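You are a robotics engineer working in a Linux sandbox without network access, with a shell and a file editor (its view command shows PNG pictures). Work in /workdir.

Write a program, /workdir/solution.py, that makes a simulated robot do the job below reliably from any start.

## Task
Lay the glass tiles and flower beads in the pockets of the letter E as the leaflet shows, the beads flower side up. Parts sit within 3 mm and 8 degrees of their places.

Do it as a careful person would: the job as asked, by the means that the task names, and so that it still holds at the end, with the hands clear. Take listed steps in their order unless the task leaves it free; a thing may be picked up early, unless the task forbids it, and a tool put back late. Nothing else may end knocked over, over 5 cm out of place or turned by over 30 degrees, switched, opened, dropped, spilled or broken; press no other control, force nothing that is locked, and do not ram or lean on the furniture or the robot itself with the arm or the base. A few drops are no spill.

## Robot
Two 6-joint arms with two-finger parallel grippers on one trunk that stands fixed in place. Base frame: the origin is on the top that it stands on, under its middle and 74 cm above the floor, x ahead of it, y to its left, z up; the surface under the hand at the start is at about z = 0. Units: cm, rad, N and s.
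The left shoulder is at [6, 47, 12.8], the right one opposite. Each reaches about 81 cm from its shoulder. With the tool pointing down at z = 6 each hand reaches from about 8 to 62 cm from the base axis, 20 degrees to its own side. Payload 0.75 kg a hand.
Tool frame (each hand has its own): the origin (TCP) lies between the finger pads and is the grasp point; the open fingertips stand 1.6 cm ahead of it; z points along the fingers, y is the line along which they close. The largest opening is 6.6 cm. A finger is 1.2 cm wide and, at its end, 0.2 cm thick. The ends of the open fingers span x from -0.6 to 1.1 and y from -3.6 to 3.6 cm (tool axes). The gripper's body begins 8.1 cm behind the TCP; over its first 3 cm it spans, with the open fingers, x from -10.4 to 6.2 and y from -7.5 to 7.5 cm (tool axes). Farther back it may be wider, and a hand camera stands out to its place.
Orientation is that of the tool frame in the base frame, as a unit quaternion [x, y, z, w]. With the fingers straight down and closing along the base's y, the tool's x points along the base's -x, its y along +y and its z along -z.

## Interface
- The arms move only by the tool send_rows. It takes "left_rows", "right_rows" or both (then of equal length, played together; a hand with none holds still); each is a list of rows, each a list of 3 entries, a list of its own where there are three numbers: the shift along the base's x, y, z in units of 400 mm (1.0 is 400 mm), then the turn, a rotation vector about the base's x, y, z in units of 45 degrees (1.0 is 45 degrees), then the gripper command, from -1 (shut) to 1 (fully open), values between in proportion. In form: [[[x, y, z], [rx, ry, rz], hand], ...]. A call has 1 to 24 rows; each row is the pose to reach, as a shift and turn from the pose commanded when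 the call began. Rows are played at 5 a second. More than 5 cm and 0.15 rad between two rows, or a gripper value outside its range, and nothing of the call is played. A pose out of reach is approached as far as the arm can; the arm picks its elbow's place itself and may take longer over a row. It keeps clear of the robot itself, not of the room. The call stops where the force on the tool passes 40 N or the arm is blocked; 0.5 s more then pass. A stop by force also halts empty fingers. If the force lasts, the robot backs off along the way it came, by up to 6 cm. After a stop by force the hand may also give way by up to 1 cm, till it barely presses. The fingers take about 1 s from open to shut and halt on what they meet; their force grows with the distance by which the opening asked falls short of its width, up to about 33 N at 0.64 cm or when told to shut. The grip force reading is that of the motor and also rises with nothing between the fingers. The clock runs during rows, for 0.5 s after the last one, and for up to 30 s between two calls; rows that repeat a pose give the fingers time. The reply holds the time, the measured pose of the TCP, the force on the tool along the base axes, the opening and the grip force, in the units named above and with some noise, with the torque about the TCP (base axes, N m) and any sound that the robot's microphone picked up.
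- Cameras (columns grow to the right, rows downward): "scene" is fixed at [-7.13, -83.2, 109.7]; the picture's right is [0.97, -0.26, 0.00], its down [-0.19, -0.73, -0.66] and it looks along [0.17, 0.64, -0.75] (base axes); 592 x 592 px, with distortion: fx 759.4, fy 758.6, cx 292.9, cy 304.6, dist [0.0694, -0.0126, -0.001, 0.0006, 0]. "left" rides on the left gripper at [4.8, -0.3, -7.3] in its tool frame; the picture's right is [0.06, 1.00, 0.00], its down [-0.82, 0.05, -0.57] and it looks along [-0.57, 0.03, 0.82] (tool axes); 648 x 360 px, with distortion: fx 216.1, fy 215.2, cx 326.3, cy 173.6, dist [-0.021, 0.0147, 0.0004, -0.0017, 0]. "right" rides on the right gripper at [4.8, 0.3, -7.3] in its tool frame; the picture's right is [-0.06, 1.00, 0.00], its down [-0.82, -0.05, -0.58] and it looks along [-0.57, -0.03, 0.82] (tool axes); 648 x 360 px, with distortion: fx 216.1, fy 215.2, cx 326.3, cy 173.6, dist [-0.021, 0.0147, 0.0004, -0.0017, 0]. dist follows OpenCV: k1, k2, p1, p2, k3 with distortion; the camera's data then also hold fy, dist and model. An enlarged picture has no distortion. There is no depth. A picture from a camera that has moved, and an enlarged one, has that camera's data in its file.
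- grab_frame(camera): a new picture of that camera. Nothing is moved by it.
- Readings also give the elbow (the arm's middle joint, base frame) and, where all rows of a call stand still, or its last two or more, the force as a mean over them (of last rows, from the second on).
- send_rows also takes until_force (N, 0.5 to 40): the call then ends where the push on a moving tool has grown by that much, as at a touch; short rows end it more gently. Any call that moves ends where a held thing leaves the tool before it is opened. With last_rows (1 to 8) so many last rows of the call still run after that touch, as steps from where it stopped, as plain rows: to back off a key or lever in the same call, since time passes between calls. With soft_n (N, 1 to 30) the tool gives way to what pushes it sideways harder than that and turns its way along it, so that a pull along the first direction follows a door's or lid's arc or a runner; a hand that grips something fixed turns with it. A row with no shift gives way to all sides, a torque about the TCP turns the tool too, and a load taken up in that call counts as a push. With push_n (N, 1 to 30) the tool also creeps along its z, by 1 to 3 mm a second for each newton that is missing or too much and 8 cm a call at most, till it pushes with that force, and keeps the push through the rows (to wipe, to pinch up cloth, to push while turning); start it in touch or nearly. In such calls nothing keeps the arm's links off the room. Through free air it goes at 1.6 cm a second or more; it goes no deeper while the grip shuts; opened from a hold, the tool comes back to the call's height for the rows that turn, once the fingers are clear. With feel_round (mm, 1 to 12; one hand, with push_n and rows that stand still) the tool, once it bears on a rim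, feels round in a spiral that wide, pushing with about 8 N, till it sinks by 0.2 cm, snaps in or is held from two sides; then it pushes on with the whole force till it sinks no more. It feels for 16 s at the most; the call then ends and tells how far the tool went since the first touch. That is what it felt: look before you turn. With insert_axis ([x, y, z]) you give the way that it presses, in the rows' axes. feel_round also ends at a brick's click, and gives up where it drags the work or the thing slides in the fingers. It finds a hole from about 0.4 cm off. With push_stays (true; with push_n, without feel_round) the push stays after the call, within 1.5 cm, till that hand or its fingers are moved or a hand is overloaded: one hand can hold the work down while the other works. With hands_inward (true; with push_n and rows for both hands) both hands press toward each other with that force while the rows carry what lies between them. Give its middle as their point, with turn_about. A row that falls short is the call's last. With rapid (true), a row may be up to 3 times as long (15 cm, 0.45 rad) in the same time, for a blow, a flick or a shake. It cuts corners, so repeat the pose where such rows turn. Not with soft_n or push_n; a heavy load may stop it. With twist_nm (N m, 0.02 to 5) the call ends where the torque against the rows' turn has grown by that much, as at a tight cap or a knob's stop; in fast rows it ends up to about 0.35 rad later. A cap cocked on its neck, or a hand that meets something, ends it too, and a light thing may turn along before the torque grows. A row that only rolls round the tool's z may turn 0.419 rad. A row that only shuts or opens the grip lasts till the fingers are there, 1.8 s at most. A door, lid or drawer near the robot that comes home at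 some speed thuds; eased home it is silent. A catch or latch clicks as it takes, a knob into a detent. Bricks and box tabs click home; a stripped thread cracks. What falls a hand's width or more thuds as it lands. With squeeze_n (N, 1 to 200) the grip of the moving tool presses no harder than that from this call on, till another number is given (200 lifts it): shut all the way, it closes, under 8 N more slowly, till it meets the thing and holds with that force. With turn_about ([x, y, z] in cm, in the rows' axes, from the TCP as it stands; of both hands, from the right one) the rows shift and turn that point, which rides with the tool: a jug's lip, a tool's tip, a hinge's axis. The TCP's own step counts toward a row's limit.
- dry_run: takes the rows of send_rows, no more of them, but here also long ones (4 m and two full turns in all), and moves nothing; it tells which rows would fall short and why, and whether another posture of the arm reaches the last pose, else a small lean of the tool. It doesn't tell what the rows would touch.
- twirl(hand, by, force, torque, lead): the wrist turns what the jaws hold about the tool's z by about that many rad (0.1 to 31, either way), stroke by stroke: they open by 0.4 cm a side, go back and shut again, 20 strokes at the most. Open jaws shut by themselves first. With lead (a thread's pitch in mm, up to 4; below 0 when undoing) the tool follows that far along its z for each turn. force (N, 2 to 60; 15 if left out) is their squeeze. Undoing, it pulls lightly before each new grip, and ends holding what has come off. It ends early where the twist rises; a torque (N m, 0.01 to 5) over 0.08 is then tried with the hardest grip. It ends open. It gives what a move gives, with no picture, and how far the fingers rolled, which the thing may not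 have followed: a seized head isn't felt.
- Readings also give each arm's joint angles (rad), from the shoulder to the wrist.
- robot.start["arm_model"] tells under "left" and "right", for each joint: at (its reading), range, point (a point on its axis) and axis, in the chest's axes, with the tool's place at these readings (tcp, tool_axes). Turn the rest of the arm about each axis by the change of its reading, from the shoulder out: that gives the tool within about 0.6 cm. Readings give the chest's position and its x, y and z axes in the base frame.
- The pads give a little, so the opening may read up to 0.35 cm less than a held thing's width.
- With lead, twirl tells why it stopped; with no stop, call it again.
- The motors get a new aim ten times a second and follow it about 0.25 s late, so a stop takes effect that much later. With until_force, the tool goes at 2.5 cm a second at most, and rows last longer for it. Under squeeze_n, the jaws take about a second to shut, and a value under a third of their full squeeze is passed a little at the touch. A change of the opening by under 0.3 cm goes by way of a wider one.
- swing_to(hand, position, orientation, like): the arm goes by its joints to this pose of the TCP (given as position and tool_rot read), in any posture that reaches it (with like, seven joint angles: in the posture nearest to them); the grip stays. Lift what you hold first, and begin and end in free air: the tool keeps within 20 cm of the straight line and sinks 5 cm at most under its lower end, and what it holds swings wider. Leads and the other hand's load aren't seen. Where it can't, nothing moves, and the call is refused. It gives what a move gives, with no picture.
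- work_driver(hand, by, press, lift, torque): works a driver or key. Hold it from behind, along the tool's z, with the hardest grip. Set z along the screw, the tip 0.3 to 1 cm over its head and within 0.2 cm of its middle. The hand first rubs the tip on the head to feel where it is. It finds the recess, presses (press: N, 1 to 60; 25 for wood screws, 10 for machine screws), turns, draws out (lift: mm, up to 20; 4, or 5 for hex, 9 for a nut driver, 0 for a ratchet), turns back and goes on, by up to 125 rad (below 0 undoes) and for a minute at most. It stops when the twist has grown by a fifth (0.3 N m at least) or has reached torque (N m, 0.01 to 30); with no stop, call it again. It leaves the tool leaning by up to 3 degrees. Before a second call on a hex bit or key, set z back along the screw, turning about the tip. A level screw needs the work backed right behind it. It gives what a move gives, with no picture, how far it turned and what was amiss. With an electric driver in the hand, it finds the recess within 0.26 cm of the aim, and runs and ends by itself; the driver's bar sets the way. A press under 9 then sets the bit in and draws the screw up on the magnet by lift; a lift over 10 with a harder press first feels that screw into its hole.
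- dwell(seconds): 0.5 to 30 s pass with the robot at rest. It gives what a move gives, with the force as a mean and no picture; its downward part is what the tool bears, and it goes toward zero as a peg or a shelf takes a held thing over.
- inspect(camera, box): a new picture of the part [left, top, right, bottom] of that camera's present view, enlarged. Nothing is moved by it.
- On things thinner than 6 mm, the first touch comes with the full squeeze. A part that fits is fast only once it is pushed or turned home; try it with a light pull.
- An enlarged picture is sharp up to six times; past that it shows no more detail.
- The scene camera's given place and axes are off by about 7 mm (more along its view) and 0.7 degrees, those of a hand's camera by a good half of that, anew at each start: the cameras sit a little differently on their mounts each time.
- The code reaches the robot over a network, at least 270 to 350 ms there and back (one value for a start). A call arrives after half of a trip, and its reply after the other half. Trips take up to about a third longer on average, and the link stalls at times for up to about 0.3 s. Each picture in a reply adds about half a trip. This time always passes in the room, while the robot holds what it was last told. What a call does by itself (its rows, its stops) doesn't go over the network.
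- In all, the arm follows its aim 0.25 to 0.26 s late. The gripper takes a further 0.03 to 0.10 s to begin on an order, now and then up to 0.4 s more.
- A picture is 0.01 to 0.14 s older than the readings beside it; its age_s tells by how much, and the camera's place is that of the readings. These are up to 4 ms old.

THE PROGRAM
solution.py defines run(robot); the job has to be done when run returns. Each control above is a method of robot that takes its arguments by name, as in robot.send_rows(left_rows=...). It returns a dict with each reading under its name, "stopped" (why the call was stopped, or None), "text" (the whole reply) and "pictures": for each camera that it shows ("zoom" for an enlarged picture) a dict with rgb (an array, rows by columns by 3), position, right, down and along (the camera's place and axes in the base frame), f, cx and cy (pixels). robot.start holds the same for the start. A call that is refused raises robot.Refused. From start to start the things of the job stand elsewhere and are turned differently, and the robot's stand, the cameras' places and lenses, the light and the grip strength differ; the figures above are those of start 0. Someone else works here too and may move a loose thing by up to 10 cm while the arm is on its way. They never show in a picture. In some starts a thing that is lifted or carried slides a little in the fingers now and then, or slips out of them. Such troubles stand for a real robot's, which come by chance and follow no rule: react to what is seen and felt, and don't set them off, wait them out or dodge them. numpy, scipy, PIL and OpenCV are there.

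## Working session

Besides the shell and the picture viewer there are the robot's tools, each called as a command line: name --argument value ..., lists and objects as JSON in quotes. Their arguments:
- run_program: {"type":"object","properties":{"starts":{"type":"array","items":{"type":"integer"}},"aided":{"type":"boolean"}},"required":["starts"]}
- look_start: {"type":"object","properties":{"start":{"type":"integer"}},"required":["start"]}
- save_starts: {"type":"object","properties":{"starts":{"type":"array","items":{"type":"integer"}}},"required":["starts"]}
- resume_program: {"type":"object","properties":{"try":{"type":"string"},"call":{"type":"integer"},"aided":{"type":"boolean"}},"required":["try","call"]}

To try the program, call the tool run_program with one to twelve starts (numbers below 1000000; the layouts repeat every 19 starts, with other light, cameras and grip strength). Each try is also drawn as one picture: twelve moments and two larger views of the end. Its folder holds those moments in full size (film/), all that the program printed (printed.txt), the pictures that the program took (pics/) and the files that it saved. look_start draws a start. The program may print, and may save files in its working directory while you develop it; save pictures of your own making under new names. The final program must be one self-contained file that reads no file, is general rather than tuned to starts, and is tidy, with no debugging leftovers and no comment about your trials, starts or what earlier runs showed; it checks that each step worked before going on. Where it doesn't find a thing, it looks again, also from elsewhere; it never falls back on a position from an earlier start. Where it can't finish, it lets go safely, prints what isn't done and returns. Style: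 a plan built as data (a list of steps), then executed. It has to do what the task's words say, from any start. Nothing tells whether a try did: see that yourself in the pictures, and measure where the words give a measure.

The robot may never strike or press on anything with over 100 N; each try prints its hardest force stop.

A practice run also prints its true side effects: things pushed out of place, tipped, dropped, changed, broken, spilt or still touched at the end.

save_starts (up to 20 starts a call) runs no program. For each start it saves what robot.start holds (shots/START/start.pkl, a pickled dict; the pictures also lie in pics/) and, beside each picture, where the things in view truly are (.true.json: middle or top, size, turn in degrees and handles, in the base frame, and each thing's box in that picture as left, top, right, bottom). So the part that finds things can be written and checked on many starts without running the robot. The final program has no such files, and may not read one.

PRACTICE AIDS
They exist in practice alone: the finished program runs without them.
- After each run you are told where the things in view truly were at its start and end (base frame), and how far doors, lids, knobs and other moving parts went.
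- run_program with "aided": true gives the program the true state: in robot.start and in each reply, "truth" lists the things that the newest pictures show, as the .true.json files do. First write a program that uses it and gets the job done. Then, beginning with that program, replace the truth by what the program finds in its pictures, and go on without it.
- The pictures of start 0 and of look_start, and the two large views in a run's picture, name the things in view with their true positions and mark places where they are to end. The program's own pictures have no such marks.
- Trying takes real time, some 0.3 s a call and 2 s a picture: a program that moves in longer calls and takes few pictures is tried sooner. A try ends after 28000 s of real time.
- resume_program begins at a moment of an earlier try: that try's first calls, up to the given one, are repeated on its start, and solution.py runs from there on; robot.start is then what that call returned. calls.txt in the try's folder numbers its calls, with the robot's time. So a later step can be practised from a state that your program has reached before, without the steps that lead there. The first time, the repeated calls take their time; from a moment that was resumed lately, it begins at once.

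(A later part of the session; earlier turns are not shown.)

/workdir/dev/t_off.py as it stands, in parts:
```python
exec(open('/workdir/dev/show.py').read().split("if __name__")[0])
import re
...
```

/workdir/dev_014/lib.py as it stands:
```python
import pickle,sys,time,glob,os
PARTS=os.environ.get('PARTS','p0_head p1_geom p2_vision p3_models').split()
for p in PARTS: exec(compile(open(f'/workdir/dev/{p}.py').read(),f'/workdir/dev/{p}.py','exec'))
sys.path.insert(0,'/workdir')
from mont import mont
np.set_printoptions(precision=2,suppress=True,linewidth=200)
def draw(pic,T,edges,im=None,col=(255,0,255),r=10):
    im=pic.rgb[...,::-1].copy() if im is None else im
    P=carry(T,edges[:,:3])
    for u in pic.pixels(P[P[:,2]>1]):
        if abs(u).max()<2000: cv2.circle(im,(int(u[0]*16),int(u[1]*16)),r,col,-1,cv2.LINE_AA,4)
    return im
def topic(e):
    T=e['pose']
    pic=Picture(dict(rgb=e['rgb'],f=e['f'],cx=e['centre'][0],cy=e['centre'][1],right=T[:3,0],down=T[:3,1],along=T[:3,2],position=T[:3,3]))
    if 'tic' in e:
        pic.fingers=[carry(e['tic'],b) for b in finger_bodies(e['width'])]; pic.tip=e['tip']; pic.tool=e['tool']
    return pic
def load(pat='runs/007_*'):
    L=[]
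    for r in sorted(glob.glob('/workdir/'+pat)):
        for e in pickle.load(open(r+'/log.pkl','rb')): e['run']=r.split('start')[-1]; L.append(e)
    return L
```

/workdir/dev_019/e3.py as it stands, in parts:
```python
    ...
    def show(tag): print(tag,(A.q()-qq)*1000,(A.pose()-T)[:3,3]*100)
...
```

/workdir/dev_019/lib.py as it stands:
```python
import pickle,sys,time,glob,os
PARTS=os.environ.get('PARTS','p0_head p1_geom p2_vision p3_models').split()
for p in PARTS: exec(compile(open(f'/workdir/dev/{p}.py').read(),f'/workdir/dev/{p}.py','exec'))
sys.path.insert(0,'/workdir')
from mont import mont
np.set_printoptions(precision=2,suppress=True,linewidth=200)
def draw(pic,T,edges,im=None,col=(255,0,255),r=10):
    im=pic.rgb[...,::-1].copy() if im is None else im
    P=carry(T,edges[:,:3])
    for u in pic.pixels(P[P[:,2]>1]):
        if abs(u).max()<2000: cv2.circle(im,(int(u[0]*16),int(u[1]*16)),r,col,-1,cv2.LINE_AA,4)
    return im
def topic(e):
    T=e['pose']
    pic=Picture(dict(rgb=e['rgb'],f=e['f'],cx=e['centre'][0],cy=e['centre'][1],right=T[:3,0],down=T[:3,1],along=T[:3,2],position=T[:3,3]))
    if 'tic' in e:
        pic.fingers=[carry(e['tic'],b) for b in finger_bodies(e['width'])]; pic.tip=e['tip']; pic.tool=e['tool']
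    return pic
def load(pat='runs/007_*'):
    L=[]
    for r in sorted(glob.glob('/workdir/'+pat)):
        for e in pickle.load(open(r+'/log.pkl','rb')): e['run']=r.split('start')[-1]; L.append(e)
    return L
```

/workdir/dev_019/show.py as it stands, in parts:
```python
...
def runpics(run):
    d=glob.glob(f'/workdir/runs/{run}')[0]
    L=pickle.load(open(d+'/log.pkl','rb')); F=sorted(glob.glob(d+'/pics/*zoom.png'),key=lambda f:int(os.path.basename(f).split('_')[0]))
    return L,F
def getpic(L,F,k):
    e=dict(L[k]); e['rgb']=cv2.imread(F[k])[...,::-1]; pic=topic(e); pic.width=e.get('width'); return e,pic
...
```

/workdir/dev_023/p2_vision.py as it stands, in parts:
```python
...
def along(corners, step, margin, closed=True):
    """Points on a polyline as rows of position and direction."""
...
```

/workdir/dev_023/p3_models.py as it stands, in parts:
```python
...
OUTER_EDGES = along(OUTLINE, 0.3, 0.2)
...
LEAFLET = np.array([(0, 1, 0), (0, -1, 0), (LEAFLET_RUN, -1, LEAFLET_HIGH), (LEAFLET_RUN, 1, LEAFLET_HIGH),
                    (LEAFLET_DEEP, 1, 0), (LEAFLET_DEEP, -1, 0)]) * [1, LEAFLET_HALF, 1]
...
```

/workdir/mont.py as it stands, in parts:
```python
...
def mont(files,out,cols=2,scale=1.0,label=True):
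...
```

```bash
cd /workdir && cat dev/show.py; ls runs/024_start3012 | head; ls runs/024_start3012/pics | head -20; ls dev
```

```text
# usage: show.py RUN cols scale idx...   (overlay of the program's knowledge when the picture was taken)
import os
os.environ['PARTS']='p0_head p1_geom p2_vision p3_models p3b_parts p4_arm p5_table'
exec(open('/workdir/dev/lib.py').read())
def log(*a): pass
def runpics(run):
    d=glob.glob(f'/workdir/runs/{run}')[0]
    L=pickle.load(open(d+'/log.pkl','rb')); F=sorted(glob.glob(d+'/pics/*zoom.png'),key=lambda f:int(os.path.basename(f).split('_')[0]))
    return L,F
def getpic(L,F,k):
    e=dict(L[k]); e['rgb']=cv2.imread(F[k])[...,::-1]; pic=topic(e); pic.width=e.get('width'); return e,pic
if __name__=='__main__':
    L,F=runpics(sys.argv[1]); ims=[]
    for k in sys.argv[4:]:
        raw=k.endswith('r'); k=int(k.rstrip('r'))
        e,pic=getpic(L,F,k); im=pic.rgb[...,::-1].copy()
        if not raw:
            if e['letter'] is not None:
                T=inv(pic.pose)@e['letter']; draw(pic,T,letter_edges(T,e['filled']),im)
            for c,P,m in e['loose']:
                T=inv(pic.pose)@P; draw(pic,T,shape_of(c).outline(T),im,(0,255,255) if m else (255,255,0),8)
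        cv2.putText(im,'%d t%.0f'%(k,e['clock']),(3,16),0,0.6,(0,0,255),2); ims.append(im)
    mont(ims,'/workdir/pics/v.png',int(sys.argv[2]),float(sys.argv[3]))
calls.txt
film
film.png
log.pkl
log.txt
pics
printed.txt
solution.py
000_left.json
000_left.png
000_right.json
000_right.png
000_scene.json
000_scene.png
001_zoom.json
001_zoom.png
005_zoom.json
005_zoom.png
009_zoom.json
009_zoom.png
012_zoom.json
012_zoom.png
016_zoom.json
016_zoom.png
022_zoom.json
022_zoom.png
026_zoom.json
026_zoom.png
b1.py
b2.py
c1.py
e2.py
e3.py
e4.py
ed.py
endview.py
inject.py
k1.py
k2.py
k3.py
k4.py
l0.py
l1.py
lf.py
lib.py
lint.py
o1.pkl
p0_head.py
p1_geom.py
p2_vision.py
p3_models.py
p3b_parts.py
p4_arm.py
p5_table.py
p6_job.py
p9_dev.py
probe_fr.py
probe_mount.py
probe_sh.py
q1.py
q2.py
q3.py
s1.py
s2.py
s3.py
s4.py
show.py
t1.py
t10.py
t11.py
t12.py
t2.py
t3.py
t4.py
t5.py
t6.py
t7.py
t8.py
t9.py
t_back.py
t_band.py
t_cal.py
t_cov.py
t_drag.py
t_exam.py
t_hue.py
t_l223.py
t_lost.py
t_lost2.py
t_lscene.py
t_lz.py
t_lz2.py
t_meas.py
t_meas2.py
t_meas3.py
t_mount.py
t_off.py
t_reach.py
t_seat.py
t_seat2.py
t_seat3.py
t_seat4.py
t_seat5.py
t_spots.py
t_tray.py
t_tray2.py
v1.py
v2.py
v3.py
```

```bash
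cd /workdir && cat > dev/t_leaf.py <<'E'
import sys
args=sys.argv[1:]
exec(open('/workdir/dev/show.py').read().split("if __name__")[0])
ims=[]
for a in args[2:]:
    run,k=a.split(':'); k=int(k)
    L,F=runpics(run); e,pic=getpic(L,F,k); im=pic.rgb[...,::-1].copy()
    e2=L[max(k,11)]
    T=inv(pic.pose)@e2['leaflet']; draw(pic,T,along(LEAFLET[:4],0.5,0.1),im,(0,0,255))
    T=inv(pic.pose)@e2['letter']; draw(pic,T,OUTER_EDGES,im)
    cv2.putText(im,a,(3,16),0,0.6,(0,0,255),2); ims.append(im)
mont(ims,'/workdir/pics/v.png',int(args[0]),float(args[1]))
E
cat dev/lib.py | head -60; python3 dev/t_leaf.py 3 0.8 024_start3012:1 024_start1007:1 024_start6040:1
```

```text
import pickle,sys,time,glob,os
PARTS=os.environ.get('PARTS','p0_head p1_geom p2_vision p3_models').split()
for p in PARTS: exec(compile(open(f'/workdir/dev/{p}.py').read(),f'/workdir/dev/{p}.py','exec'))
sys.path.insert(0,'/workdir')
from mont import mont
np.set_printoptions(precision=2,suppress=True,linewidth=200)
def draw(pic,T,edges,im=None,col=(255,0,255),r=10):
    im=pic.rgb[...,::-1].copy() if im is None else im
    P=carry(T,edges[:,:3])
    for u in pic.pixels(P[P[:,2]>1]):
        if abs(u).max()<2000: cv2.circle(im,(int(u[0]*16),int(u[1]*16)),r,col,-1,cv2.LINE_AA,4)
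    return im
def topic(e):
    T=e['pose']
    pic=Picture(dict(rgb=e['rgb'],f=e['f'],cx=e['centre'][0],cy=e['centre'][1],right=T[:3,0],down=T[:3,1],along=T[:3,2],position=T[:3,3]))
    if 'tic' in e:
        pic.fingers=[carry(e['tic'],b) for b in finger_bodies(e['width'])]; pic.tip=e['tip']; pic.tool=e['tool']
    return pic
def load(pat='runs/007_*'):
    L=[]
    for r in sorted(glob.glob('/workdir/'+pat)):
        for e in pickle.load(open(r+'/log.pkl','rb')): e['run']=r.split('start')[-1]; L.append(e)
    return L
```

View /workdir/pics/v.png

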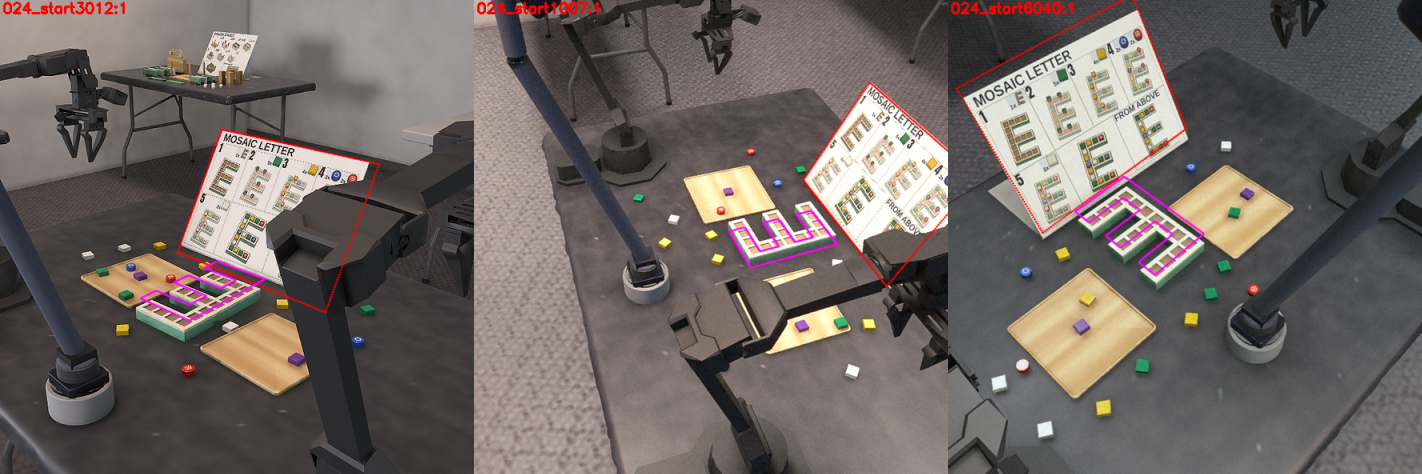

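```bash
cd /workdir && grep -n "calibrate" runs/024_start6040/log.txt | cut -c1-200; awk '$1>875 && $1<898' runs/024_start6040/log.txt | cut -c1-330; echo ....; awk '$1>1370' runs/024_start6040/log.txt | cut -c1-250 | head -30
```

```text
4:   6.3 p1 ===== calibrate the left hand
14:  19.9 p4 calibrate 1 [30.67 -1.34  1.58] [  0.    -2.69  -0.47 -17.97  21.69  31.05] 0.87
15:  19.9 p4 ===== calibrate the right hand
26:  36.9 p7 calibrate 1 [29.71 -0.97  1.58] [-0.   -3.15 -1.25 52.99 12.74 -7.82] 2.12
36:  56.2 p9 calibrate 2 [30.47 -1.4   1.58] [  3.85  -3.41   0.61 -17.95  21.62  30.75 -16.12  -3.34  -0.94  52.32  13.4  -20.21] 2.09
 876.6 p222    step [ 0.22 -0.67  0.58]  
 876.6 p223   still 2.09 0.76 0.67 [ 0.02 -0.04  0.   -0.   -0.07  0.4 ]
 876.6 p223   letter 128 0.98 [ 0.07  0.05  0.11 -0.03  0.17 -0.03]
 876.6 p223   MISS [-0.59 -0.16  6.92 -0.56  0.73 -0.01] [-6.7, 11.6, -1.1]
 878.3 p223    step [-0.04  0.7  -0.93]  touch
 878.3 p224   still 2.09 0.80 0.70 [-0.21 -0.   -0.    0.    0.1   0.18]
 878.3 p224   letter 113 1.00 [-0.   -0.1   0.04  0.02  0.3  -0.02]
 878.3 p224   MISS [ 0.66 -0.06  1.96 -0.51  0.86  0.  ] [-4.2, 8.8, 0.4]
 880.0 p224    step [-0.36  1.08 -0.95]  touch
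 882.6 p224    step [-1.03  1.5   1.66]  
 882.6 p225   letter 206 0.99 [-0.54  0.25 -0.22  0.04  0.09  0.09]
 882.6 p225 SEATED? white 0.70 0.11 white 0.85 [-0.78 -0.18  0.09 -0.    0.04  0.07] 0.02
 882.6 p225 ===== lay the white tile of row 6, column 1
 882.6 p225 choose (5, 0) white [[3.6]]
 886.7 p225    went left [18.77 -1.02  8.   -0.02 -0.52] 9 [ -3.38   7.1  -13.97]
 886.7 p226   part white white [0.61 0.59 0.36 0.3 ] [ -0.35  -2.86   0.9    0.04   0.09 -31.24] at [12.32 35.87  0.09] 0.03
 886.7 p226   outlined 0.61 0.97
 886.7 p226 dry left hand would fall short: row 6 (row 6: the arm would meet the robot's body; short by 2.6 cm and 0.0 rad; no clear posture reaches the last pose from here; it does with the tool turned by [0.192, -0.122, -0.14] rad about the base axes)
 886.7 p226    no route left [12.82 -1.05  3.24  0.51 -0.56]
 886.7 p226 dry left hand would fall short: row 6 (row 6: the arm would meet the robot's body; short by 2.7 cm and 0.0 rad; no clear posture reaches the last pose from here; it does with the tool turned by [0.209, -0.14, -0.087] rad about the base axes)
 886.7 p226    no route left [12.82 -1.05  3.2   0.51 -0.38]
 886.7 p226 dry left hand would fall short: row 13, 14 (row 13: the arm would meet the robot's body; short by 2.1 cm and 0.0 rad; no clear posture reaches the last pose from here)
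 886.7 p226 dry left hand would fall short: row 15, 16, 17 (row 15: the arm would meet the robot's body; short by 0.7 cm and 0.0 rad; no clear posture reaches the last pose from here)
 886.7 p226 dry left hand would fall short: row 14, 15, 16 (row 14: the arm would meet the robot's body; short by 0.8 cm and 0.0 rad; no clear posture reaches the last pose from here)
 886.7 p226    no route left [12.82 -1.05  3.2  -1.06 -0.38]
 886.7 p226 dry left hand would fall short: row 16, 17 (row 16: the arm would meet the robot's body; short by 0.9 cm and 0.0 rad; no clear posture reaches the last pose from here)
 886.7 p226 dry left hand would fall short: row 7, 8, 9, 10 (row 7: the arm would meet the robot's body; short by 0.4 cm and 0.035 rad; no clear posture reaches the last pose from here)
 886.7 p226 dry left hand would fall short: row 13, 14 (row 13: the arm would meet the robot's body; short by 2.4 cm and 0.0 rad; no clear posture reaches the last pose from here)
 886.7 p226    no route left [12.82 -1.05  3.2   0.51  0.38]
 886.7 p226 dry left hand would fall short: row 23, 24 (row 23: the arm would meet the robot's body; short by 1.1 cm and 0.0 rad; no clear posture reaches the last pose from here)
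 886.7 p226 dry left hand would fall short: row 23, 24 (row 23: the arm would meet the robot's body; short by 2.2 cm and 0.0 rad; no clear posture reaches the last pose from here)
 886.7 p226 dry left hand would fall short: row 11, 12, 13, 14, 15, 16, 17 (row 11: the arm would meet the robot's body; short by 0.4 cm and 0.087 rad; no clear posture reaches the last pose from here)
 886.7 p226    no route left [12.82 -1.05  3.2   2.08 -0.38]
 886.7 p226 dry left hand would fall short: row 19, 20 (row 19: the arm would meet the robot's body; short by 1.0 cm and 0.0 rad; no clear posture reaches the last pose from here)
 886.7 p226 dry left hand would fall short: row 23, 24 (row 23: the arm would meet the robot's body; short by 2.3 cm and 0.0 rad; no clear posture reaches the last pose from here)
 886.7 p226 dry left hand would fall short: row 10, 11, 12, 13 (row 10: the arm would meet the robot's body; short by 0.7 cm and 0.105 rad; no clear posture reaches the last pose from here)
 886.7 p226    no route left [12.82 -1.05  3.2  -1.06  0.38]
 886.7 p226 dry left hand would fall short: row 23, 24 (row 23: the arm would meet the robot's body; short by 1.5 cm and 0.0 rad; no clear posture reaches the last pose from here)
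 886.7 p226 dry left hand would fall short: row 13, 14, 15, 16, 17, 18, 19, 20, 21 (row 13: the arm would meet the robot's body; short by 0.2 cm and 0.052 rad; no clear posture reaches the last pose from here)
 886.7 p226 dry left hand would fall short: row 23, 24 (row 23: the arm would meet the robot's body; short by 2.5 cm and 0.0 rad; no clear posture reaches the last pose from here)
 886.7 p226    no route left [12.82 -1.05  3.2  -2.63 -0.38]
 886.7 p226 dry left hand would fall short: row 15, 16, 17 (row 15: the arm would meet the robot's body; short by 0.5 cm and 0.0 rad; no clear posture reaches the last pose from here; it does with the tool turned by [0.244, 0.384, 0.262] rad about the base axes)
 886.7 p226 dry left hand would fall short: row 14, 15, 16 (row 14: the arm would meet the robot's body; short by 0.8 cm and 0.0 rad; no clear posture reaches the last pose from here; it does with the tool turned by [0.244, 0.384, 0.262] rad about the base axes)
 886.7 p226 dry left hand would fall short: row 14, 15, 16 (row 14: the arm would meet the robot's body; short by 0.8 cm and 0.0 rad; no clear posture reaches the last pose from here; it does with the tool turned by [0.244, 0.384, 0.262] rad about the base axes)
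 886.7 p226    no route left [12.82 -1.05  3.24 -1.06 -0.56]
 886.7 p226 TROUBLE the part is out of reach 
 886.7 p226 choose (5, 0) white [[6.9]]
 895.5 p226    went left [18.66 -1.03  8.   -0.02 -0.52] 1 [ 0.17  0.55 -0.64]
 895.5 p227   part white white [0.66 0.62 0.37 0.31] [ -0.34  -3.21   1.39   0.14   0.16 -31.29] at [12.32 35.89  0.14] 0.04
 895.5 p227   outlined 0.66 0.95
 895.5 p227 dry left hand would fall short: row 6 (row 6: the arm would meet the robot's body; short by 2.4 cm and 0.017 rad; no clear posture reaches the last pose from here; it does with the tool turned by [0.192, -0.122, -0.14] rad about the base axes)
 895.5 p227    no route left [12.81 -1.05  3.29  0.51 -0.56]
 895.5 p227 dry left hand would fall short: row 6 (row 6: the arm would meet the robot's body; short by 2.4 cm and 0.017 rad; no clear posture reaches the last pose from here; it does with the tool turned by [0.209, -0.14, -0.087] rad about the base axes)
 895.5 p227    no route left [12.81 -1.05  3.25  0.51 -0.38]
 895.5 p227 dry left hand would fall short: row 14, 15 (row 14: the arm would meet the robot's body; short by 2.1 cm and 0.0 rad; no clear posture reaches the last pose from here)
 895.5 p227 dry left hand would fall short: row 15, 16, 17 (row 15: the arm would meet the robot's body; short by 0.7 cm and 0.0 rad; no clear posture reaches the last pose from here)
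 895.5 p227 dry left hand would fall short: row 14, 15, 16 (row 14: the arm would meet the robot's body; short by 0.8 cm and 0.0 rad; no clear posture reaches the last pose from here)
 895.5 p227    no route left [12.81 -1.05  3.25 -1.06 -0.38]
 895.5 p227 dry left hand would fall short: row 16, 17 (row 16: the arm would meet the robot's body; short by 0.9 cm and 0.0 rad; no clear posture reaches the last pose from here)
 895.5 p227 dry left hand would fall short: row 7, 8, 9, 10 (row 7: the arm would meet the robot's body; short by 0.5 cm and 0.07 rad; no clear posture reaches the last pose from here)
 895.5 p227 dry left hand would fall short: row 14, 15 (row 14: the arm would meet the robot's body; short by 2.3 cm and 0.0 rad; no clear posture reaches the last pose from here)
 895.5 p227    no route left [12.81 -1.05  3.25  0.51  0.38]
 895.5 p227 dry left hand would fall short: row 23, 24 (row 23: the arm would meet the robot's body; short by 1.1 cm and 0.0 rad; no clear posture reaches the last pose from here)
 895.5 p227 dry left hand would fall short: row 23, 24 (row 23: the arm would meet the robot's body; short by 2.3 cm and 0.0 rad; no clear posture reaches the last pose from here)
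 895.5 p227 dry left hand would fall short: row 11, 12, 13, 14, 15, 16, 17 (row 11: the arm would meet the robot's body; short by 0.8 cm and 0.175 rad; no clear posture reaches the last pose from here)
 895.5 p227    no route left [12.81 -1.05  3.25  2.08 -0.38]
 895.5 p227 dry left hand would fall short: row 19, 20 (row 19: the arm would meet the robot's body; short by 1.0 cm and 0.0 rad; no clear posture reaches the last pose from here)
 895.5 p227 dry left hand would fall short: row 23, 24 (row 23: the arm would meet the robot's body; short by 2.1 cm and 0.0 rad; no clear posture reaches the last pose from here)
 895.5 p227 dry left hand would fall short: row 10, 11, 12, 13 (row 10: the arm would meet the robot's body; short by 0.8 cm and 0.14 rad; no clear posture reaches the last pose from here)
 895.5 p227    no route left [12.81 -1.05  3.25 -1.06  0.38]
 895.5 p227 dry left hand would fall short: row 23, 24 (row 23: the arm would meet the robot's body; short by 1.5 cm and 0.0 rad; no clear posture reaches the last pose from here)
 895.5 p227 dry left hand would fall short: row 13, 14, 15, 16, 17, 18, 19, 20, 21 (row 13: the arm would meet the robot's body; short by 0.6 cm and 0.192 rad; no clear posture reaches the last pose from here)
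 895.5 p227 dry left hand would fall short: row 23, 24 (row 23: the arm would meet the robot's body; short by 2.7 cm and 0.0 rad; no clear posture reaches the last pose from here)
 895.5 p227    no route left [12.81 -1.05  3.25 -2.63 -0.38]
 895.5 p227 dry left hand would fall short: row 15, 16, 17 (row 15: the arm would meet the robot's body; short by 0.7 cm and 0.0 rad; no clear posture reaches the last pose from here; it does with the tool turned by [0.244, 0.384, 0.262] rad about the base axes)
 895.5 p227 dry left hand would fall short: row 14, 15, 16 (row 14: the arm would meet the robot's body; short by 0.8 cm and 0.0 rad; no clear posture reaches the last pose from here; it does with the tool turned by [0.244, 0.384, 0.262] rad about the base axes)
 895.5 p227 dry left hand would fall short: row 14, 15, 16 (row 14: the arm would meet the robot's body; short by 0.8 cm and 0.0 rad; no clear posture reaches the last pose from here; it does with the tool turned by [0.244, 0.384, 0.262] rad about the base axes)
 895.5 p227    no route left [12.81 -1.05  3.29 -1.06 -0.56]
 895.5 p227 TROUBLE the part is out of reach 
 895.5 p227 choose (5, 0) white [[9.9]]
....
1375.1 p316    went right [52.22  1.07 16.   -0.    0.  ] 10 [-1.32 -1.48 -1.85]
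1375.1 p318   new part white [13.65 34.86]
1375.1 p318 choose (5, 0) white [[3.3]]
1380.9 p318    went right [25.  0. 24.  0.  0.] 15 [ -3.59  -0.34 -11.11]
1384.1 p318    went left [20.24 -0.99  8.   -0.02 -0.52] 9 [ 1.4   1.77 -3.58]
1384.1 p319   part white white [0.65 0.6  0.32 0.26] [  0.3   -3.91   3.12   0.28   0.43 -31.44] at [12.38 35.84  0.31] 0.01
1384.1 p319   outlined 0.76 0.97
1387.5 p319    went left [12.88 -1.05  3.46  0.5  -0.56] 6 [-2.02  1.91 -2.77]
1387.5 p319 pick left white [12.38 35.84  0.31] [12.88 -1.05  1.06  0.5  -0.56] 1.69 3.70 
1387.5 p320   part white white [0.91 0.82] [-0.39  0.46 -2.38  0.12 -0.27  0.23] at [12.37 35.9   0.07] 0.01
1387.5 p320   outlined 0.91 1.00
1389.5 p320    step [ 0.14 -0.27 -0.  ] turn 
1390.7 p320    step [ 0.07 -0.4   0.58]  
1390.7 p321   part white white [1.  0.9] [-0.2   0.29  0.06  0.02 -0.21  0.05] at [12.37 35.93  0.08] 0.04
1390.7 p321   outlined 1.00 1.00
1390.7 p321   grip miss [-0.05  0.05 -0.64]
1392.4 p321   shut 2.09 [  3.67  -0.    -5.83  -0.   -31.85   0.  ]
1393.8 p321    step [ 0.92 -1.71  0.15]  
1393.8 p322   held 2.09 0.89 0.81 [ 0.53  0.08  0.35  0.03 -0.22  0.17]
1393.8 p322   grip height [  3.93   0.08  -5.25  -0.02 -32.08   0.17]
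1401.1 p322    went left [61.49 -1.04  4.9  -2.11 -0.56] 23 [  1.     3.24 -12.14]
1401.1 p322 drop (5, 0) [61.49 -1.04  2.7  -2.11 -0.56] 0.59 3.70
1401.1 p323   still 2.09 0.88 0.73 [ 0.12 -0.02  0.   -0.01  0.01  0.03]
1401.1 p323   letter 81 1.00 [ 1.26 -2.3   0.13  0.23 -0.3   0.11]
1401.1 p323   MISS [ 3.62  4.28 34.51 -1.17 -0.93  0.43] [0.3, -1.3, 2.6]
1402.9 p323    step [2.37 0.11 0.95] turn 
1402.9 p324   still 2.09 0.97 0.80 [ 0.11 -0.01 -0.   -0.   -0.01  0.09]
1402.9 p324   letter 75 1.00 [-0.33  0.11 -0.1   0.05 -0.21  0.14]
1402.9 p324   MISS [ 2.47 -0.28 13.52 -1.89 -1.18 -0.21] [6.2, -15.5, -2.0]
1404.6 p324    step [ 0.54 -1.63  3.34]  
```

```bash
cd /workdir && awk '$1>447 && $1<475' runs/024_start1011/log.txt | cut -c1-330; cat dev/probe_sh.py | head -60; cat dev/t_reach.py | head -50
```

```text
 447.9 p119    went right [23.82  0.63 22.    0.01 -0.26] 5 [-4.06 -2.71 -2.46]
 447.9 p120   new part blue [ 15.19 -36.58]
 447.9 p120 choose (3, 3) blue [[2.1]]
 451.2 p120    went right [18.93  0.83  8.    0.01 -0.52] 4 [-0.31  1.75 -5.43]
 451.2 p121   part blue blue [0.36 0.31 0.64 0.62] [-1.44 -0.71  0.7  -0.37  0.23  0.  ] at [ 14.7  -36.87   0.07] 0.93
 451.2 p121   outlined 0.68 1.00
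 454.4 p121    went right [13.37  0.86  3.22 -0.04 -0.56] 4 [-0.3  -2.51 -2.98]
 454.4 p121 pick right blue [ 14.7  -36.87   0.07] [13.37  0.86  0.82 -0.04 -0.56] 1.50 3.70 
 454.4 p122   part blue white [0.12 0.05] [ 9.16  4.63 -3.03 -0.02  0.    0.  ] at [ 14.98 -35.89  -0.23] 0.14
 454.4 p122   outlined 0.12 0.10
 454.4 p122   gone blue [ 14.7  -36.87]
 454.4 p122 TROUBLE the part is not where it was 
 456.5 p122    step [0.55 0.55 1.47]  
 456.5 p122 NOTE search blue [ 14.7  -36.87   0.07]
 458.5 p122    went right [21.27  0.85 16.    0.01 -0.52] 3 [-0.52  1.16  1.77]
 458.5 p123   new part blue [  7.62 -36.78]
 458.5 p123 choose (3, 3) blue [[9.0]]
 461.9 p123    went right [15.37  1.4   8.    0.02 -0.52] 5 [-1.61 -1.77 -3.08]
 461.9 p124   part blue blue [0.35 0.31 0.67 0.61] [-1.39 -2.08 -0.   -0.47  0.18  0.  ] at [  7.52 -37.    -0.  ] 0.93
 461.9 p124   outlined 0.73 1.00
 461.9 p124 dry right hand would fall short: row 14, 15 (row 14: the arm would meet the robot's body; short by 2.5 cm and 0.0 rad; no clear posture reaches the last pose from here)
 461.9 p124 dry right hand would fall short: row 18, 19 (row 18: the arm would meet the robot's body; short by 2.8 cm and 0.0 rad; no clear posture reaches the last pose from here)
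 461.9 p124 dry right hand would fall short: row 18, 19 (row 18: the arm would meet the robot's body; short by 2.8 cm and 0.0 rad; no clear posture reaches the last pose from here)
 461.9 p124    no route right [10.12  1.42  3.02  0.23  0.  ]
 461.9 p124 dry right hand would fall short: row 15, 16 (row 15: the arm would meet the robot's body; short by 1.9 cm and 0.0 rad; no clear posture reaches the last pose from here)
 461.9 p124 dry right hand would fall short: row 19, 20 (row 19: the arm would meet the robot's body; short by 2.2 cm and 0.0 rad; no clear posture reaches the last pose from here)
 461.9 p124 dry right hand would fall short: row 19, 20 (row 19: the arm would meet the robot's body; short by 2.2 cm and 0.0 rad; no clear posture reaches the last pose from here)
 461.9 p124    no route right [10.12  1.42  3.02 -0.56  0.  ]
 461.9 p124 dry right hand would fall short: row 18, 19 (row 18: the arm would meet the robot's body; short by 2.5 cm and 0.0 rad; no clear posture reaches the last pose from here)
 461.9 p124 dry right hand would fall short: row 22, 23 (row 22: the arm would meet the robot's body; short by 2.7 cm and 0.0 rad; no clear posture reaches the last pose from here)
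 461.9 p124 dry right hand would fall short: row 22, 23 (row 22: the arm would meet the robot's body; short by 2.7 cm and 0.0 rad; no clear posture reaches the last pose from here)
 461.9 p124    no route right [10.12  1.42  3.02  1.01  0.  ]
 461.9 p124 dry right hand would fall short: row 20, 21 (row 20: the arm would meet the robot's body; short by 2.7 cm and 0.0 rad; no clear posture reaches the last pose from here)
 461.9 p124 dry right hand would fall short: row 23, 24 (row 23: the arm would meet the robot's body; short by 2.9 cm and 0.0 rad; no clear posture reaches the last pose from here)
 461.9 p124 dry right hand would fall short: row 23, 24 (row 23: the arm would meet the robot's body; short by 2.9 cm and 0.0 rad; no clear posture reaches the last pose from here)
 461.9 p124    no route right [10.12  1.42  3.02 -1.34  0.  ]
 461.9 p124 dry right hand would fall short: row 23, 24 (row 23: the arm would meet the robot's body; short by 2.5 cm and 0.0 rad; no clear posture reaches the last pose from here)
 461.9 p124 dry right hand would fall short: row 23, 24 (row 23: the arm would meet the robot's body; short by 2.7 cm and 0.0 rad; no clear posture reaches the last pose from here)
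 461.9 p124 dry right hand would fall short: row 23, 24 (row 23: the arm would meet the robot's body; short by 2.7 cm and 0.0 rad; no clear posture reaches the last pose from here)
 461.9 p124    no route right [10.12  1.42  3.02  1.8   0.  ]
 461.9 p124 dry right hand would fall short: row 23, 24 (row 23: the arm would meet the robot's body; short by 2.7 cm and 0.0 rad; no clear posture reaches the last pose from here)
 461.9 p124 dry right hand would fall short: row 23, 24 (row 23: the arm would meet the robot's body; short by 2.9 cm and 0.0 rad; no clear posture reaches the last pose from here)
 461.9 p124 dry right hand would fall short: row 23, 24 (row 23: the arm would meet the robot's body; short by 2.9 cm and 0.0 rad; no clear posture reaches the last pose from here)
 461.9 p124    no route right [10.12  1.42  3.02 -2.13  0.  ]
 461.9 p124 dry right hand would fall short: row 15, 16 (row 15: the arm would meet the robot's body; short by 2.5 cm and 0.0 rad; no clear posture reaches the last pose from here)
 461.9 p124 dry right hand would fall short: row 5, 6, 7, 8 (row 5: the arm would meet the robot's body; short by 0.8 cm and 0.087 rad; no clear posture reaches the last pose from here)
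 461.9 p124 dry right hand would fall short: row 12, 13 (row 12: the arm would meet the robot's body; short by 2.8 cm and 0.0 rad; no clear posture reaches the last pose from here)
 461.9 p124    no route right [10.12  1.42  3.07  0.23  0.21]
 461.9 p124 dry right hand would fall short: row 9, 10 (row 9: the arm would meet the robot's body; short by 3.0 cm and 0.0 rad; no clear posture reaches the last pose from here)
 461.9 p124 dry right hand would fall short: row 3, 4, 5 (row 3: the arm would meet the robot's body; short by 1.3 cm and 0.087 rad; no clear posture reaches the last pose from here)
 461.9 p124 dry right hand would fall short: row 10, 11, 12 (row 10: the arm would meet the robot's body; short by 1.5 cm and 0.0 rad; no clear posture reaches the last pose from here)
 461.9 p124    no route right [10.12  1.42  3.07  0.23 -0.21]
 461.9 p124 TROUBLE the part is out of reach 
 461.9 p124 choose (3, 3) blue [[12.1]]
 473.7 p124    went right [15.13  1.4   8.    0.02 -0.52] 1 [-0.1  -2.38 -0.8 ]
 473.7 p125   part blue blue [0.36 0.32 0.68 0.6 ] [-1.64 -2.05 -1.19 -0.58  0.16 -0.  ] at [  7.47 -37.    -0.12] 0.95
 473.7 p125   outlined 0.71 1.00
 473.7 p125 dry right hand would fall short: row 14, 15 (row 14: the arm would meet the robot's body; short by 2.7 cm and 0.0 rad; no clear posture reaches the last pose from here)
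 473.7 p125 dry right hand would fall short: row 18, 19 (row 18: the arm would meet the robot's body; short by 2.9 cm and 0.0 rad; no clear posture reaches the last pose from here)
 473.7 p125 dry right hand would fall short: row 18, 19 (row 18: the arm would meet the robot's body; short by 2.9 cm and 0.0 rad; no clear posture reaches the last pose from here)
 473.7 p125    no route right [10.12  1.42  2.9   0.22  0.  ]
 473.7 p125 dry right hand would fall short: row 15, 16 (row 15: the arm would meet the robot's body; short by 2.1 cm and 0.0 rad; no clear posture reaches the last pose from here)
 473.7 p125 dry right hand would fall short: row 19, 20 (row 19: the arm would meet the robot's body; short by 2.4 cm and 0.0 rad; no clear posture reaches the last pose from here)
 473.7 p125 dry right hand would fall short: row 19, 20 (row 19: the arm would meet the robot's body; short by 2.4 cm and 0.0 rad; no clear posture reaches the last pose from here)
 473.7 p125    no route right [10.12  1.42  2.9  -0.56  0.  ]
 473.7 p125 dry right hand would fall short: row 18, 19 (row 18: the arm would meet the robot's body; short by 2.7 cm and 0.0 rad; no clear posture reaches the last pose from here)
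 473.7 p125 dry right hand would fall short: row 22, 23 (row 22: the arm would meet the robot's body; short by 2.9 cm and 0.0 rad; no clear posture reaches the last pose from here)
 473.7 p125 dry right hand would fall short: row 22, 23 (row 22: the arm would meet the robot's body; short by 2.9 cm and 0.0 rad; no clear posture reaches the last pose from here)
 473.7 p125    no route right [10.12  1.42  2.9   1.01  0.  ]
 473.7 p125 dry right hand would fall short: row 20, 21 (row 20: the arm would meet the robot's body; short by 2.7 cm and 0.0 rad; no clear posture reaches the last pose from here)
 473.7 p125 dry right hand would fall short: row 23, 24 (row 23: the arm would meet the robot's body; short by 3.0 cm and 0.0 rad; no clear posture reaches the last pose from here)
 473.7 p125 dry right hand would fall short: row 23, 24 (row 23: the arm would meet the robot's body; short by 3.0 cm and 0.0 rad; no clear posture reaches the last pose from here)
 473.7 p125    no route right [10.12  1.42  2.9  -1.35  0.  ]
 473.7 p125 dry right hand would fall short: row 23, 24 (row 23: the arm would meet the robot's body; short by 2.5 cm and 0.0 rad; no clear posture reaches the last pose from here)
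 473.7 p125 dry right hand would fall short: row 23, 24 (row 23: the arm would meet the robot's body; short by 2.9 cm and 0.0 rad; no clear posture reaches the last pose from here)
 473.7 p125 dry right hand would fall short: row 23, 24 (row 23: the arm would meet the robot's body; short by 2.9 cm and 0.0 rad; no clear posture reaches the last pose from here)
 473.7 p125    no route right [10.12  1.42  2.9   1.79  0.  ]
 473.7 p125 dry right hand would fall short: row 23, 24 (row 23: the arm would meet the robot's body; short by 2.7 cm and 0.0 rad; no clear posture reaches the last pose from here)
 473.7 p125 dry right hand would fall short: row 23, 24 (row 23: the arm would meet the robot's body; short by 3.0 cm and 0.0 rad; no clear posture reaches the last pose from here)
 473.7 p125 dry right hand would fall short: row 23, 24 (row 23: the arm would meet the robot's body; short by 3.0 cm and 0.0 rad; no clear posture reaches the last pose from here)
 473.7 p125    no route right [10.12  1.42  2.9  -2.14  0.  ]
 473.7 p125 dry right hand would fall short: row 15, 16 (row 15: the arm would meet the robot's body; short by 2.5 cm and 0.0 rad; no clear posture reaches the last pose from here)
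 473.7 p125 dry right hand would fall short: row 5, 6, 7, 8 (row 5: the arm would meet the robot's body; short by 0.9 cm and 0.105 rad; no clear posture reaches the last pose from here)
 473.7 p125 dry right hand would fall short: row 12, 13 (row 12: the arm would meet the robot's body; short by 3.0 cm and 0.0 rad; no clear posture reaches the last pose from here)
 473.7 p125    no route right [10.12  1.42  2.95  0.22  0.21]
 473.7 p125 dry right hand would fall short: row 9, 10 (row 9: the arm would meet the robot's body; short by 3.0 cm and 0.0 rad; no clear posture reaches the last pose from here)
 473.7 p125 dry right hand would fall short: row 3, 4, 5 (row 3: the arm would meet the robot's body; short by 1.4 cm and 0.087 rad; no clear posture reaches the last pose from here)
 473.7 p125 dry right hand would fall short: row 10, 11, 12 (row 10: the arm would meet the robot's body; short by 1.5 cm and 0.0 rad; no clear posture reaches the last pose from here)
 473.7 p125    no route right [10.12  1.42  2.95  0.22 -0.21]
 473.7 p125 TROUBLE the part is out of reach 
 473.7 p125 choose (3, 3) blue [[15.1]]
def run(robot):
    import re
    r=robot.send_rows(left_rows=[[[0,0,-0.9/40],[0,0,0],-1]]*2)
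    print(robot.start['left_position'],r['left_position'],r['left_grip_width'])
    s=robot.start; side='right'
    class A(Arm):
        def __init__(self):
            self.robot,self.side,self.sign,self.reading=robot,side,1,r
            self.shoulder=np.array([6,-47,12.8]); self.errors=np.zeros(12); self.slack=np.zeros(6); self.opening=3.7
            self.aimed_axes=self.tool()[:3,:3]
    arm=A(); out=[]
    for bearing in (1.42,0.3):
      for z in (0.7,3.1,5.8):
        for turn in (0,-0.4,0.8,-1.2,1.57,2.2,2.7):
            row=[]
            for lean in np.radians([-32,-15,0,15,32]):
                radii=list(np.arange(18,7.4,-0.5))
                tips=[arm.from_polar(25,bearing,12,turn,lean),arm.from_polar(22,bearing,z,turn,lean)]+[arm.from_polar(x,bearing,z,turn,lean) for x in radii]
                try: t=robot.dry_run(**arm.rows(arm.aim(),[arm.tool_for(T) for T in tips]))['text']
                except robot.Refused as x: t='row 1: '+str(x)
                m=re.search(r'\(row (\d+): ([^;]*)',t)
                k=int(m[1]) if m else 25
                row.append((([25,22]+radii+[7])[k-1], m[2] if m else ''))
                out.append((bearing,z,turn,lean,*row[-1]))
    import pickle; pickle.dump(out,open('reach.pkl','wb'))
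import os
os.environ['PARTS']='p0_head p1_geom p2_vision p3_models p3b_parts p4_arm p5_table'
exec(open('/workdir/dev/lib.py').read())
O=pickle.load(open('/workdir/runs/018_start18/reach.pkl','rb'))
import collections
print(collections.Counter(o[5] for o in O))
code={}
for i in range(0,len(O),5):
    print(O[i][:3],' '.join('%5.1f%s'%(o[4],code.setdefault(o[5],'abcdefg'[len(code)])) for o in O[i:i+5]))
print(code)
print()
pts,_=hand_points(3.7)
def tipat(r,b,z,turn,lean): return pointing([r*np.cos(b),r*np.sin(b),z],b+turn,lean)
rows=[]
for b,z,turn,lean,r,why in O:
    if r>=18 or 'joint' in why: continue
    P=carry(tipat(r+0.25,b,z,turn,lean),pts); rad=np.hypot(P[:,0],P[:,1])
    low=P[:,2]<16
    k=np.argmin(np.where(low,rad,99)); rows.append((b,z,turn,np.degrees(lean),r,rad[k],P[k,2],*pts[k]))
R=np.array(rows)
for t in sorted(set(R[:,2])):
    for l in sorted(set(R[:,3].round())):
        q=R[(R[:,2]==t)&(R[:,3].round()==l)]
        if len(q): print(t,l,'min rad',q[:,5].round(1),'z',q[:,6].round(),q[0,7:])
```

```bash
cd /workdir && python3 dev/t_reach.py | head -45
```

```text
Counter({"the arm would meet the robot's body": 180, 'joint 6 at its end (1 is at the shoulder)': 30})
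(1.42, 0.7, 0)  10.0a  11.0a  12.5a  18.0a  18.0a
(1.42, 0.7, -0.4)  11.0a  12.5a  14.0a  17.5a  18.0a
(1.42, 0.7, 0.8)  13.0a  15.0a  16.0a  17.0a  18.0a
(1.42, 0.7, -1.2)  15.0a  15.5a  16.5a  17.5a  18.0a
(1.42, 0.7, 1.57)  17.0a  16.5a  16.5a  16.0a  17.0a
(1.42, 0.7, 2.2)  25.0b  25.0b  25.0b  25.0b  25.0b
(1.42, 0.7, 2.7)  25.0b  25.0b  25.0b  25.0b  25.0b
(1.42, 3.1, 0)  10.5a  11.0a  11.5a  14.0a  18.0a
(1.42, 3.1, -0.4)  11.5a  12.0a  13.0a  15.0a  18.0a
(1.42, 3.1, 0.8)  13.0a  14.5a  15.5a  17.0a  18.0a
(1.42, 3.1, -1.2)  14.5a  15.0a  15.5a  17.0a  18.0a
(1.42, 3.1, 1.57)  16.0a  16.0a  16.0a  15.5a  15.5a
(1.42, 3.1, 2.2)  25.0b  25.0b  25.0b  25.0b  25.0b
(1.42, 3.1, 2.7)  25.0b  25.0b  25.0b  25.0b  25.0b
(1.42, 5.8, 0)  10.5a  11.0a  11.0a  12.0a  15.0a
(1.42, 5.8, -0.4)  11.5a  12.0a  12.5a  13.0a  14.0a
(1.42, 5.8, 0.8)  13.0a  13.5a  14.5a  15.0a  16.0a
(1.42, 5.8, -1.2)  13.5a  13.5a  14.0a  15.0a  16.0a
(1.42, 5.8, 1.57)  15.5a  15.0a  15.0a  14.5a  14.5a
(1.42, 5.8, 2.2)  25.0b  25.0b  25.0b  25.0b  25.0b
(1.42, 5.8, 2.7)  25.0b  25.0b  25.0b  25.0b  25.0b
(0.3, 0.7, 0)  10.5a  11.0a  13.0a  18.0a  18.0a
(0.3, 0.7, -0.4)  11.0a  12.5a  14.0a  18.0a  18.0a
(0.3, 0.7, 0.8)  13.5a  15.5a  17.0a  18.0a  18.0a
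(0.3, 0.7, -1.2)  14.5a  16.0a  17.5a  18.0a  18.0a
(0.3, 0.7, 1.57)  17.0a  17.0a  17.0a  17.0a  16.5a
(0.3, 0.7, 2.2)  18.0a  18.0a  17.0a  15.5a  14.0a
(0.3, 0.7, 2.7)  22.0a  18.0a  15.0a  13.0a  11.5a
(0.3, 3.1, 0)  11.0a  11.0a  12.0a  13.5a  18.0a
(0.3, 3.1, -0.4)  11.5a  12.0a  13.0a  15.0a  18.0a
(0.3, 3.1, 0.8)  14.0a  14.5a  16.0a  17.5a  18.0a
(0.3, 3.1, -1.2)  14.5a  15.5a  16.5a  17.5a  18.0a
(0.3, 3.1, 1.57)  16.5a  16.5a  16.5a  16.0a  16.0a
(0.3, 3.1, 2.2)  18.0a  18.0a  16.0a  15.0a  14.0a
(0.3, 3.1, 2.7)  22.0a  16.0a  14.0a  13.0a  12.0a
(0.3, 5.8, 0)  11.0a  11.0a  11.5a  12.0a  15.0a
(0.3, 5.8, -0.4)  11.5a  11.5a  12.0a  13.0a  14.0a
(0.3, 5.8, 0.8)  14.0a  14.0a  14.5a  15.0a  16.5a
(0.3, 5.8, -1.2)  14.0a  14.5a  15.0a  15.5a  16.5a
(0.3, 5.8, 1.57)  15.5a  15.5a  15.5a  15.0a  15.0a
(0.3, 5.8, 2.2)  17.0a  15.5a  14.5a  14.0a  13.5a
(0.3, 5.8, 2.7)  18.0a  14.0a  13.0a  12.0a  12.0a
{"the arm would meet the robot's body": 'a', 'joint 6 at its end (1 is at the shoulder)': 'b'}
```

```bash
cd /workdir && python3 dev/show.py 024_start1011 2 1.0 123r 124r
```

```text
(no output)
```

View /workdir/pics/v.png

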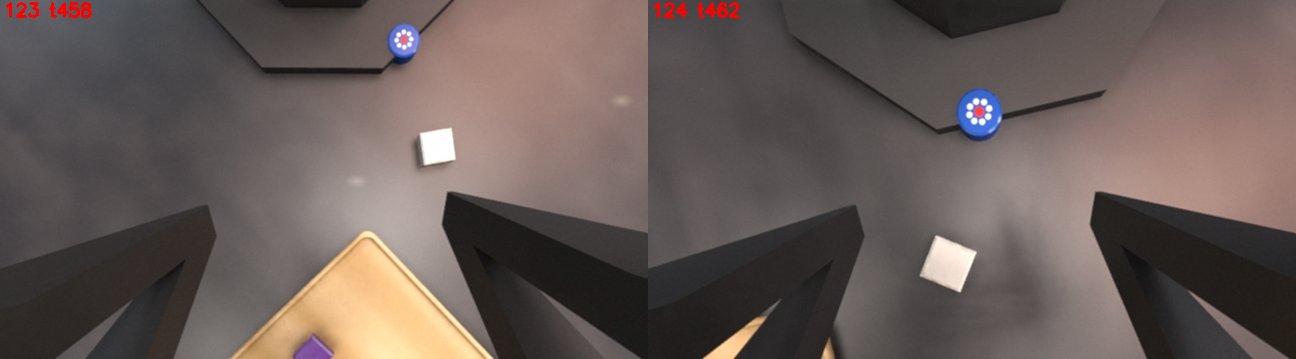

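```bash
cd /workdir && awk '$1>462 && $1<500' runs/024_start6040/log.txt | grep -v " step \| went \|still\|MISS\|  letter" | cut -c1-200 | head -30; echo; grep "new part\|gone\|pick " runs/024_start6040/log.txt | awk '$1>62 && $1<470' | cut -c1-90; echo; awk '$1>185 && $1<202' runs/024_start1007/log.txt | grep -v " step \|still\|MISS\|  letter" | cut -c1-200 | head -20;  grep "new part green\|gone green\|pick [a-z]* green" runs/024_start1007/log.txt | cut -c1-90
```

```text
 462.2 p101 NOTE examine green [24.2 -2.6  2.5] 0 [0.  0.  0.6] [ 0. -0.] False
 462.2 p101 NOTE search green [30.55 -1.48  0.  ]
 475.1 p103 NOTE search green [30.55 -1.48  0.  ]
 480.1 p104 NOTE search green [30.55 -1.48  0.  ]
 487.3 p105 NOTE search green [17.58  7.95  0.  ]
 496.3 p106   new part white [ 13.13 -18.78]
 496.3 p106 NOTE search green [17.58 30.95  0.  ]
 499.6 p107   new part white [32.25 23.25]
 499.6 p108 NOTE search green [ 17.58 -16.05   0.  ]

  70.1 p11 pick right green [ 21.13 -19.16   0.36] [31.67  1.07  0.98 -0.58  0.  ] 0.05 3.
 101.5 p20 pick left green [ 9.55 17.84 -0.2 ] [29.4  -1.45  0.42  0.54  0.  ] 0.04 3.70 
 142.9 p29 pick left green [11.23 -0.99 -0.15] [48.29 -1.46  0.47  0.83  0.  ] 0.09 3.70 
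 179.0 p39 pick right green [13.66 -7.46 -0.13] [40.25  1.38  0.49 -0.32  0.  ] 0.02 3.70 
 215.3 p52   gone white [43.01 24.25]
 231.3 p56   new part white [43.91 27.3 ]
 235.2 p57   gone white [43.91 27.3 ]
 251.1 p60   gone yellow [26.34 15.2 ]
 266.1 p64   new part white [  2.95 -24.67]
 322.0 p77   new part yellow [26.52 15.66]

 188.3 p46 SEATED? green 0.71 0.07 green 0.75 [-0.64 -0.49  0.02 -0.01 -0.02 -0.29] 0.05
 188.3 p46 ===== lay the green tile of row 7, column 1
 188.3 p46 choose (6, 0) green [[1.8, 0.9], [1.8, 0.9]]
 194.6 p46    went left [46.14 -0.29  8.   -0.01  0.26] 18 [ 1.31  0.76 -7.43]
 194.6 p47   part green white [0. 0. 0. 0.] [ 0.23  1.    2.    0.   -0.    7.64] at [50.87 33.02  0.2 ] 0.08
 194.6 p47   outlined 0.00 0.00
 194.6 p47   gone green [50.84 32.92]
 194.6 p47 choose (6, 0) green [[0.9], [0.9]]
 200.7 p47    went left [58.27 -1.55  8.   -0.52  0.26] 17 [-1.35 -3.19 -5.2 ]
 200.7 p48   new part green [  5.66 -14.27]
 200.7 p48   new part blue [  8.55 -25.45]
 200.7 p48   part green green [0.19 0.17 0.19 0.16] [ -5.59  -4.76   3.95  -0.01   0.1  -12.26] at [  6.02 -12.21   0.39] 0.23
 200.7 p48   outlined 0.19 0.33
 200.7 p48   gone green [  6.58 -11.73]
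 200.7 p48 choose (6, 0) green [[1.4], [1.5]]
  64.7 p10   new part green [ 6.18 34.07]
  64.7 p10   new part green [ 36.85 -20.35]
  64.7 p10   new part green [50.84 32.92]
  64.7 p10   new part green [  6.58 -11.73]
  64.7 p10   new part green [44.78 -9.66]
  70.1 p11   new part green [ 35.77 -23.18]
  70.1 p11   new part green [ 43.76 -12.39]
  70.1 p11   gone green [ 36.85 -20.35]
  74.0 p12   gone green [44.78 -9.66]
  81.8 p13 pick right green [ 35.64 -23.29   0.39] [37.96  0.67  1.01 -0.66  0.  ] 0.07 3.
 124.2 p27 pick right green [ 43.75 -12.55  -0.01] [51.1   0.74  0.66 -0.42  0.21] 0.35 3.
 158.0 p37   new part green [ 5.47 30.69]
 158.0 p37   gone green [ 6.18 34.07]
 165.1 p38 pick left green [ 5.28 30.32  0.06] [16.7  -1.61  0.73 -0.56 -0.21] 0.49 3.70 
 194.6 p47   gone green [50.84 32.92]
 200.7 p48   new part green [  5.66 -14.27]
 200.7 p48   gone green [  6.58 -11.73]
 207.2 p49 pick left green [  5.58 -14.29   0.21] [61.3  -1.58  0.88  0.01  0.21] 1.06 3.7
 585.5 p131   new part green [50.86 32.9 ]
 590.9 p132   gone green [50.86 32.9 ]
 951.2 p206   new part green [50.84 32.92]
 956.0 p207   gone green [50.84 32.92]
1314.8 p280   new part green [50.84 32.92]
1320.1 p281   gone green [50.84 32.92]
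1649.4 p345 pick left green [49.71 27.84 -0.03] [47.74 -0.41  0.68  0.34  0.38] 0.82 3.70 
1678.4 p350 pick left green [10.15  5.74  0.04] [41.48 -1.47  0.66  0.01  0.  ] 0.00 3.70 
```

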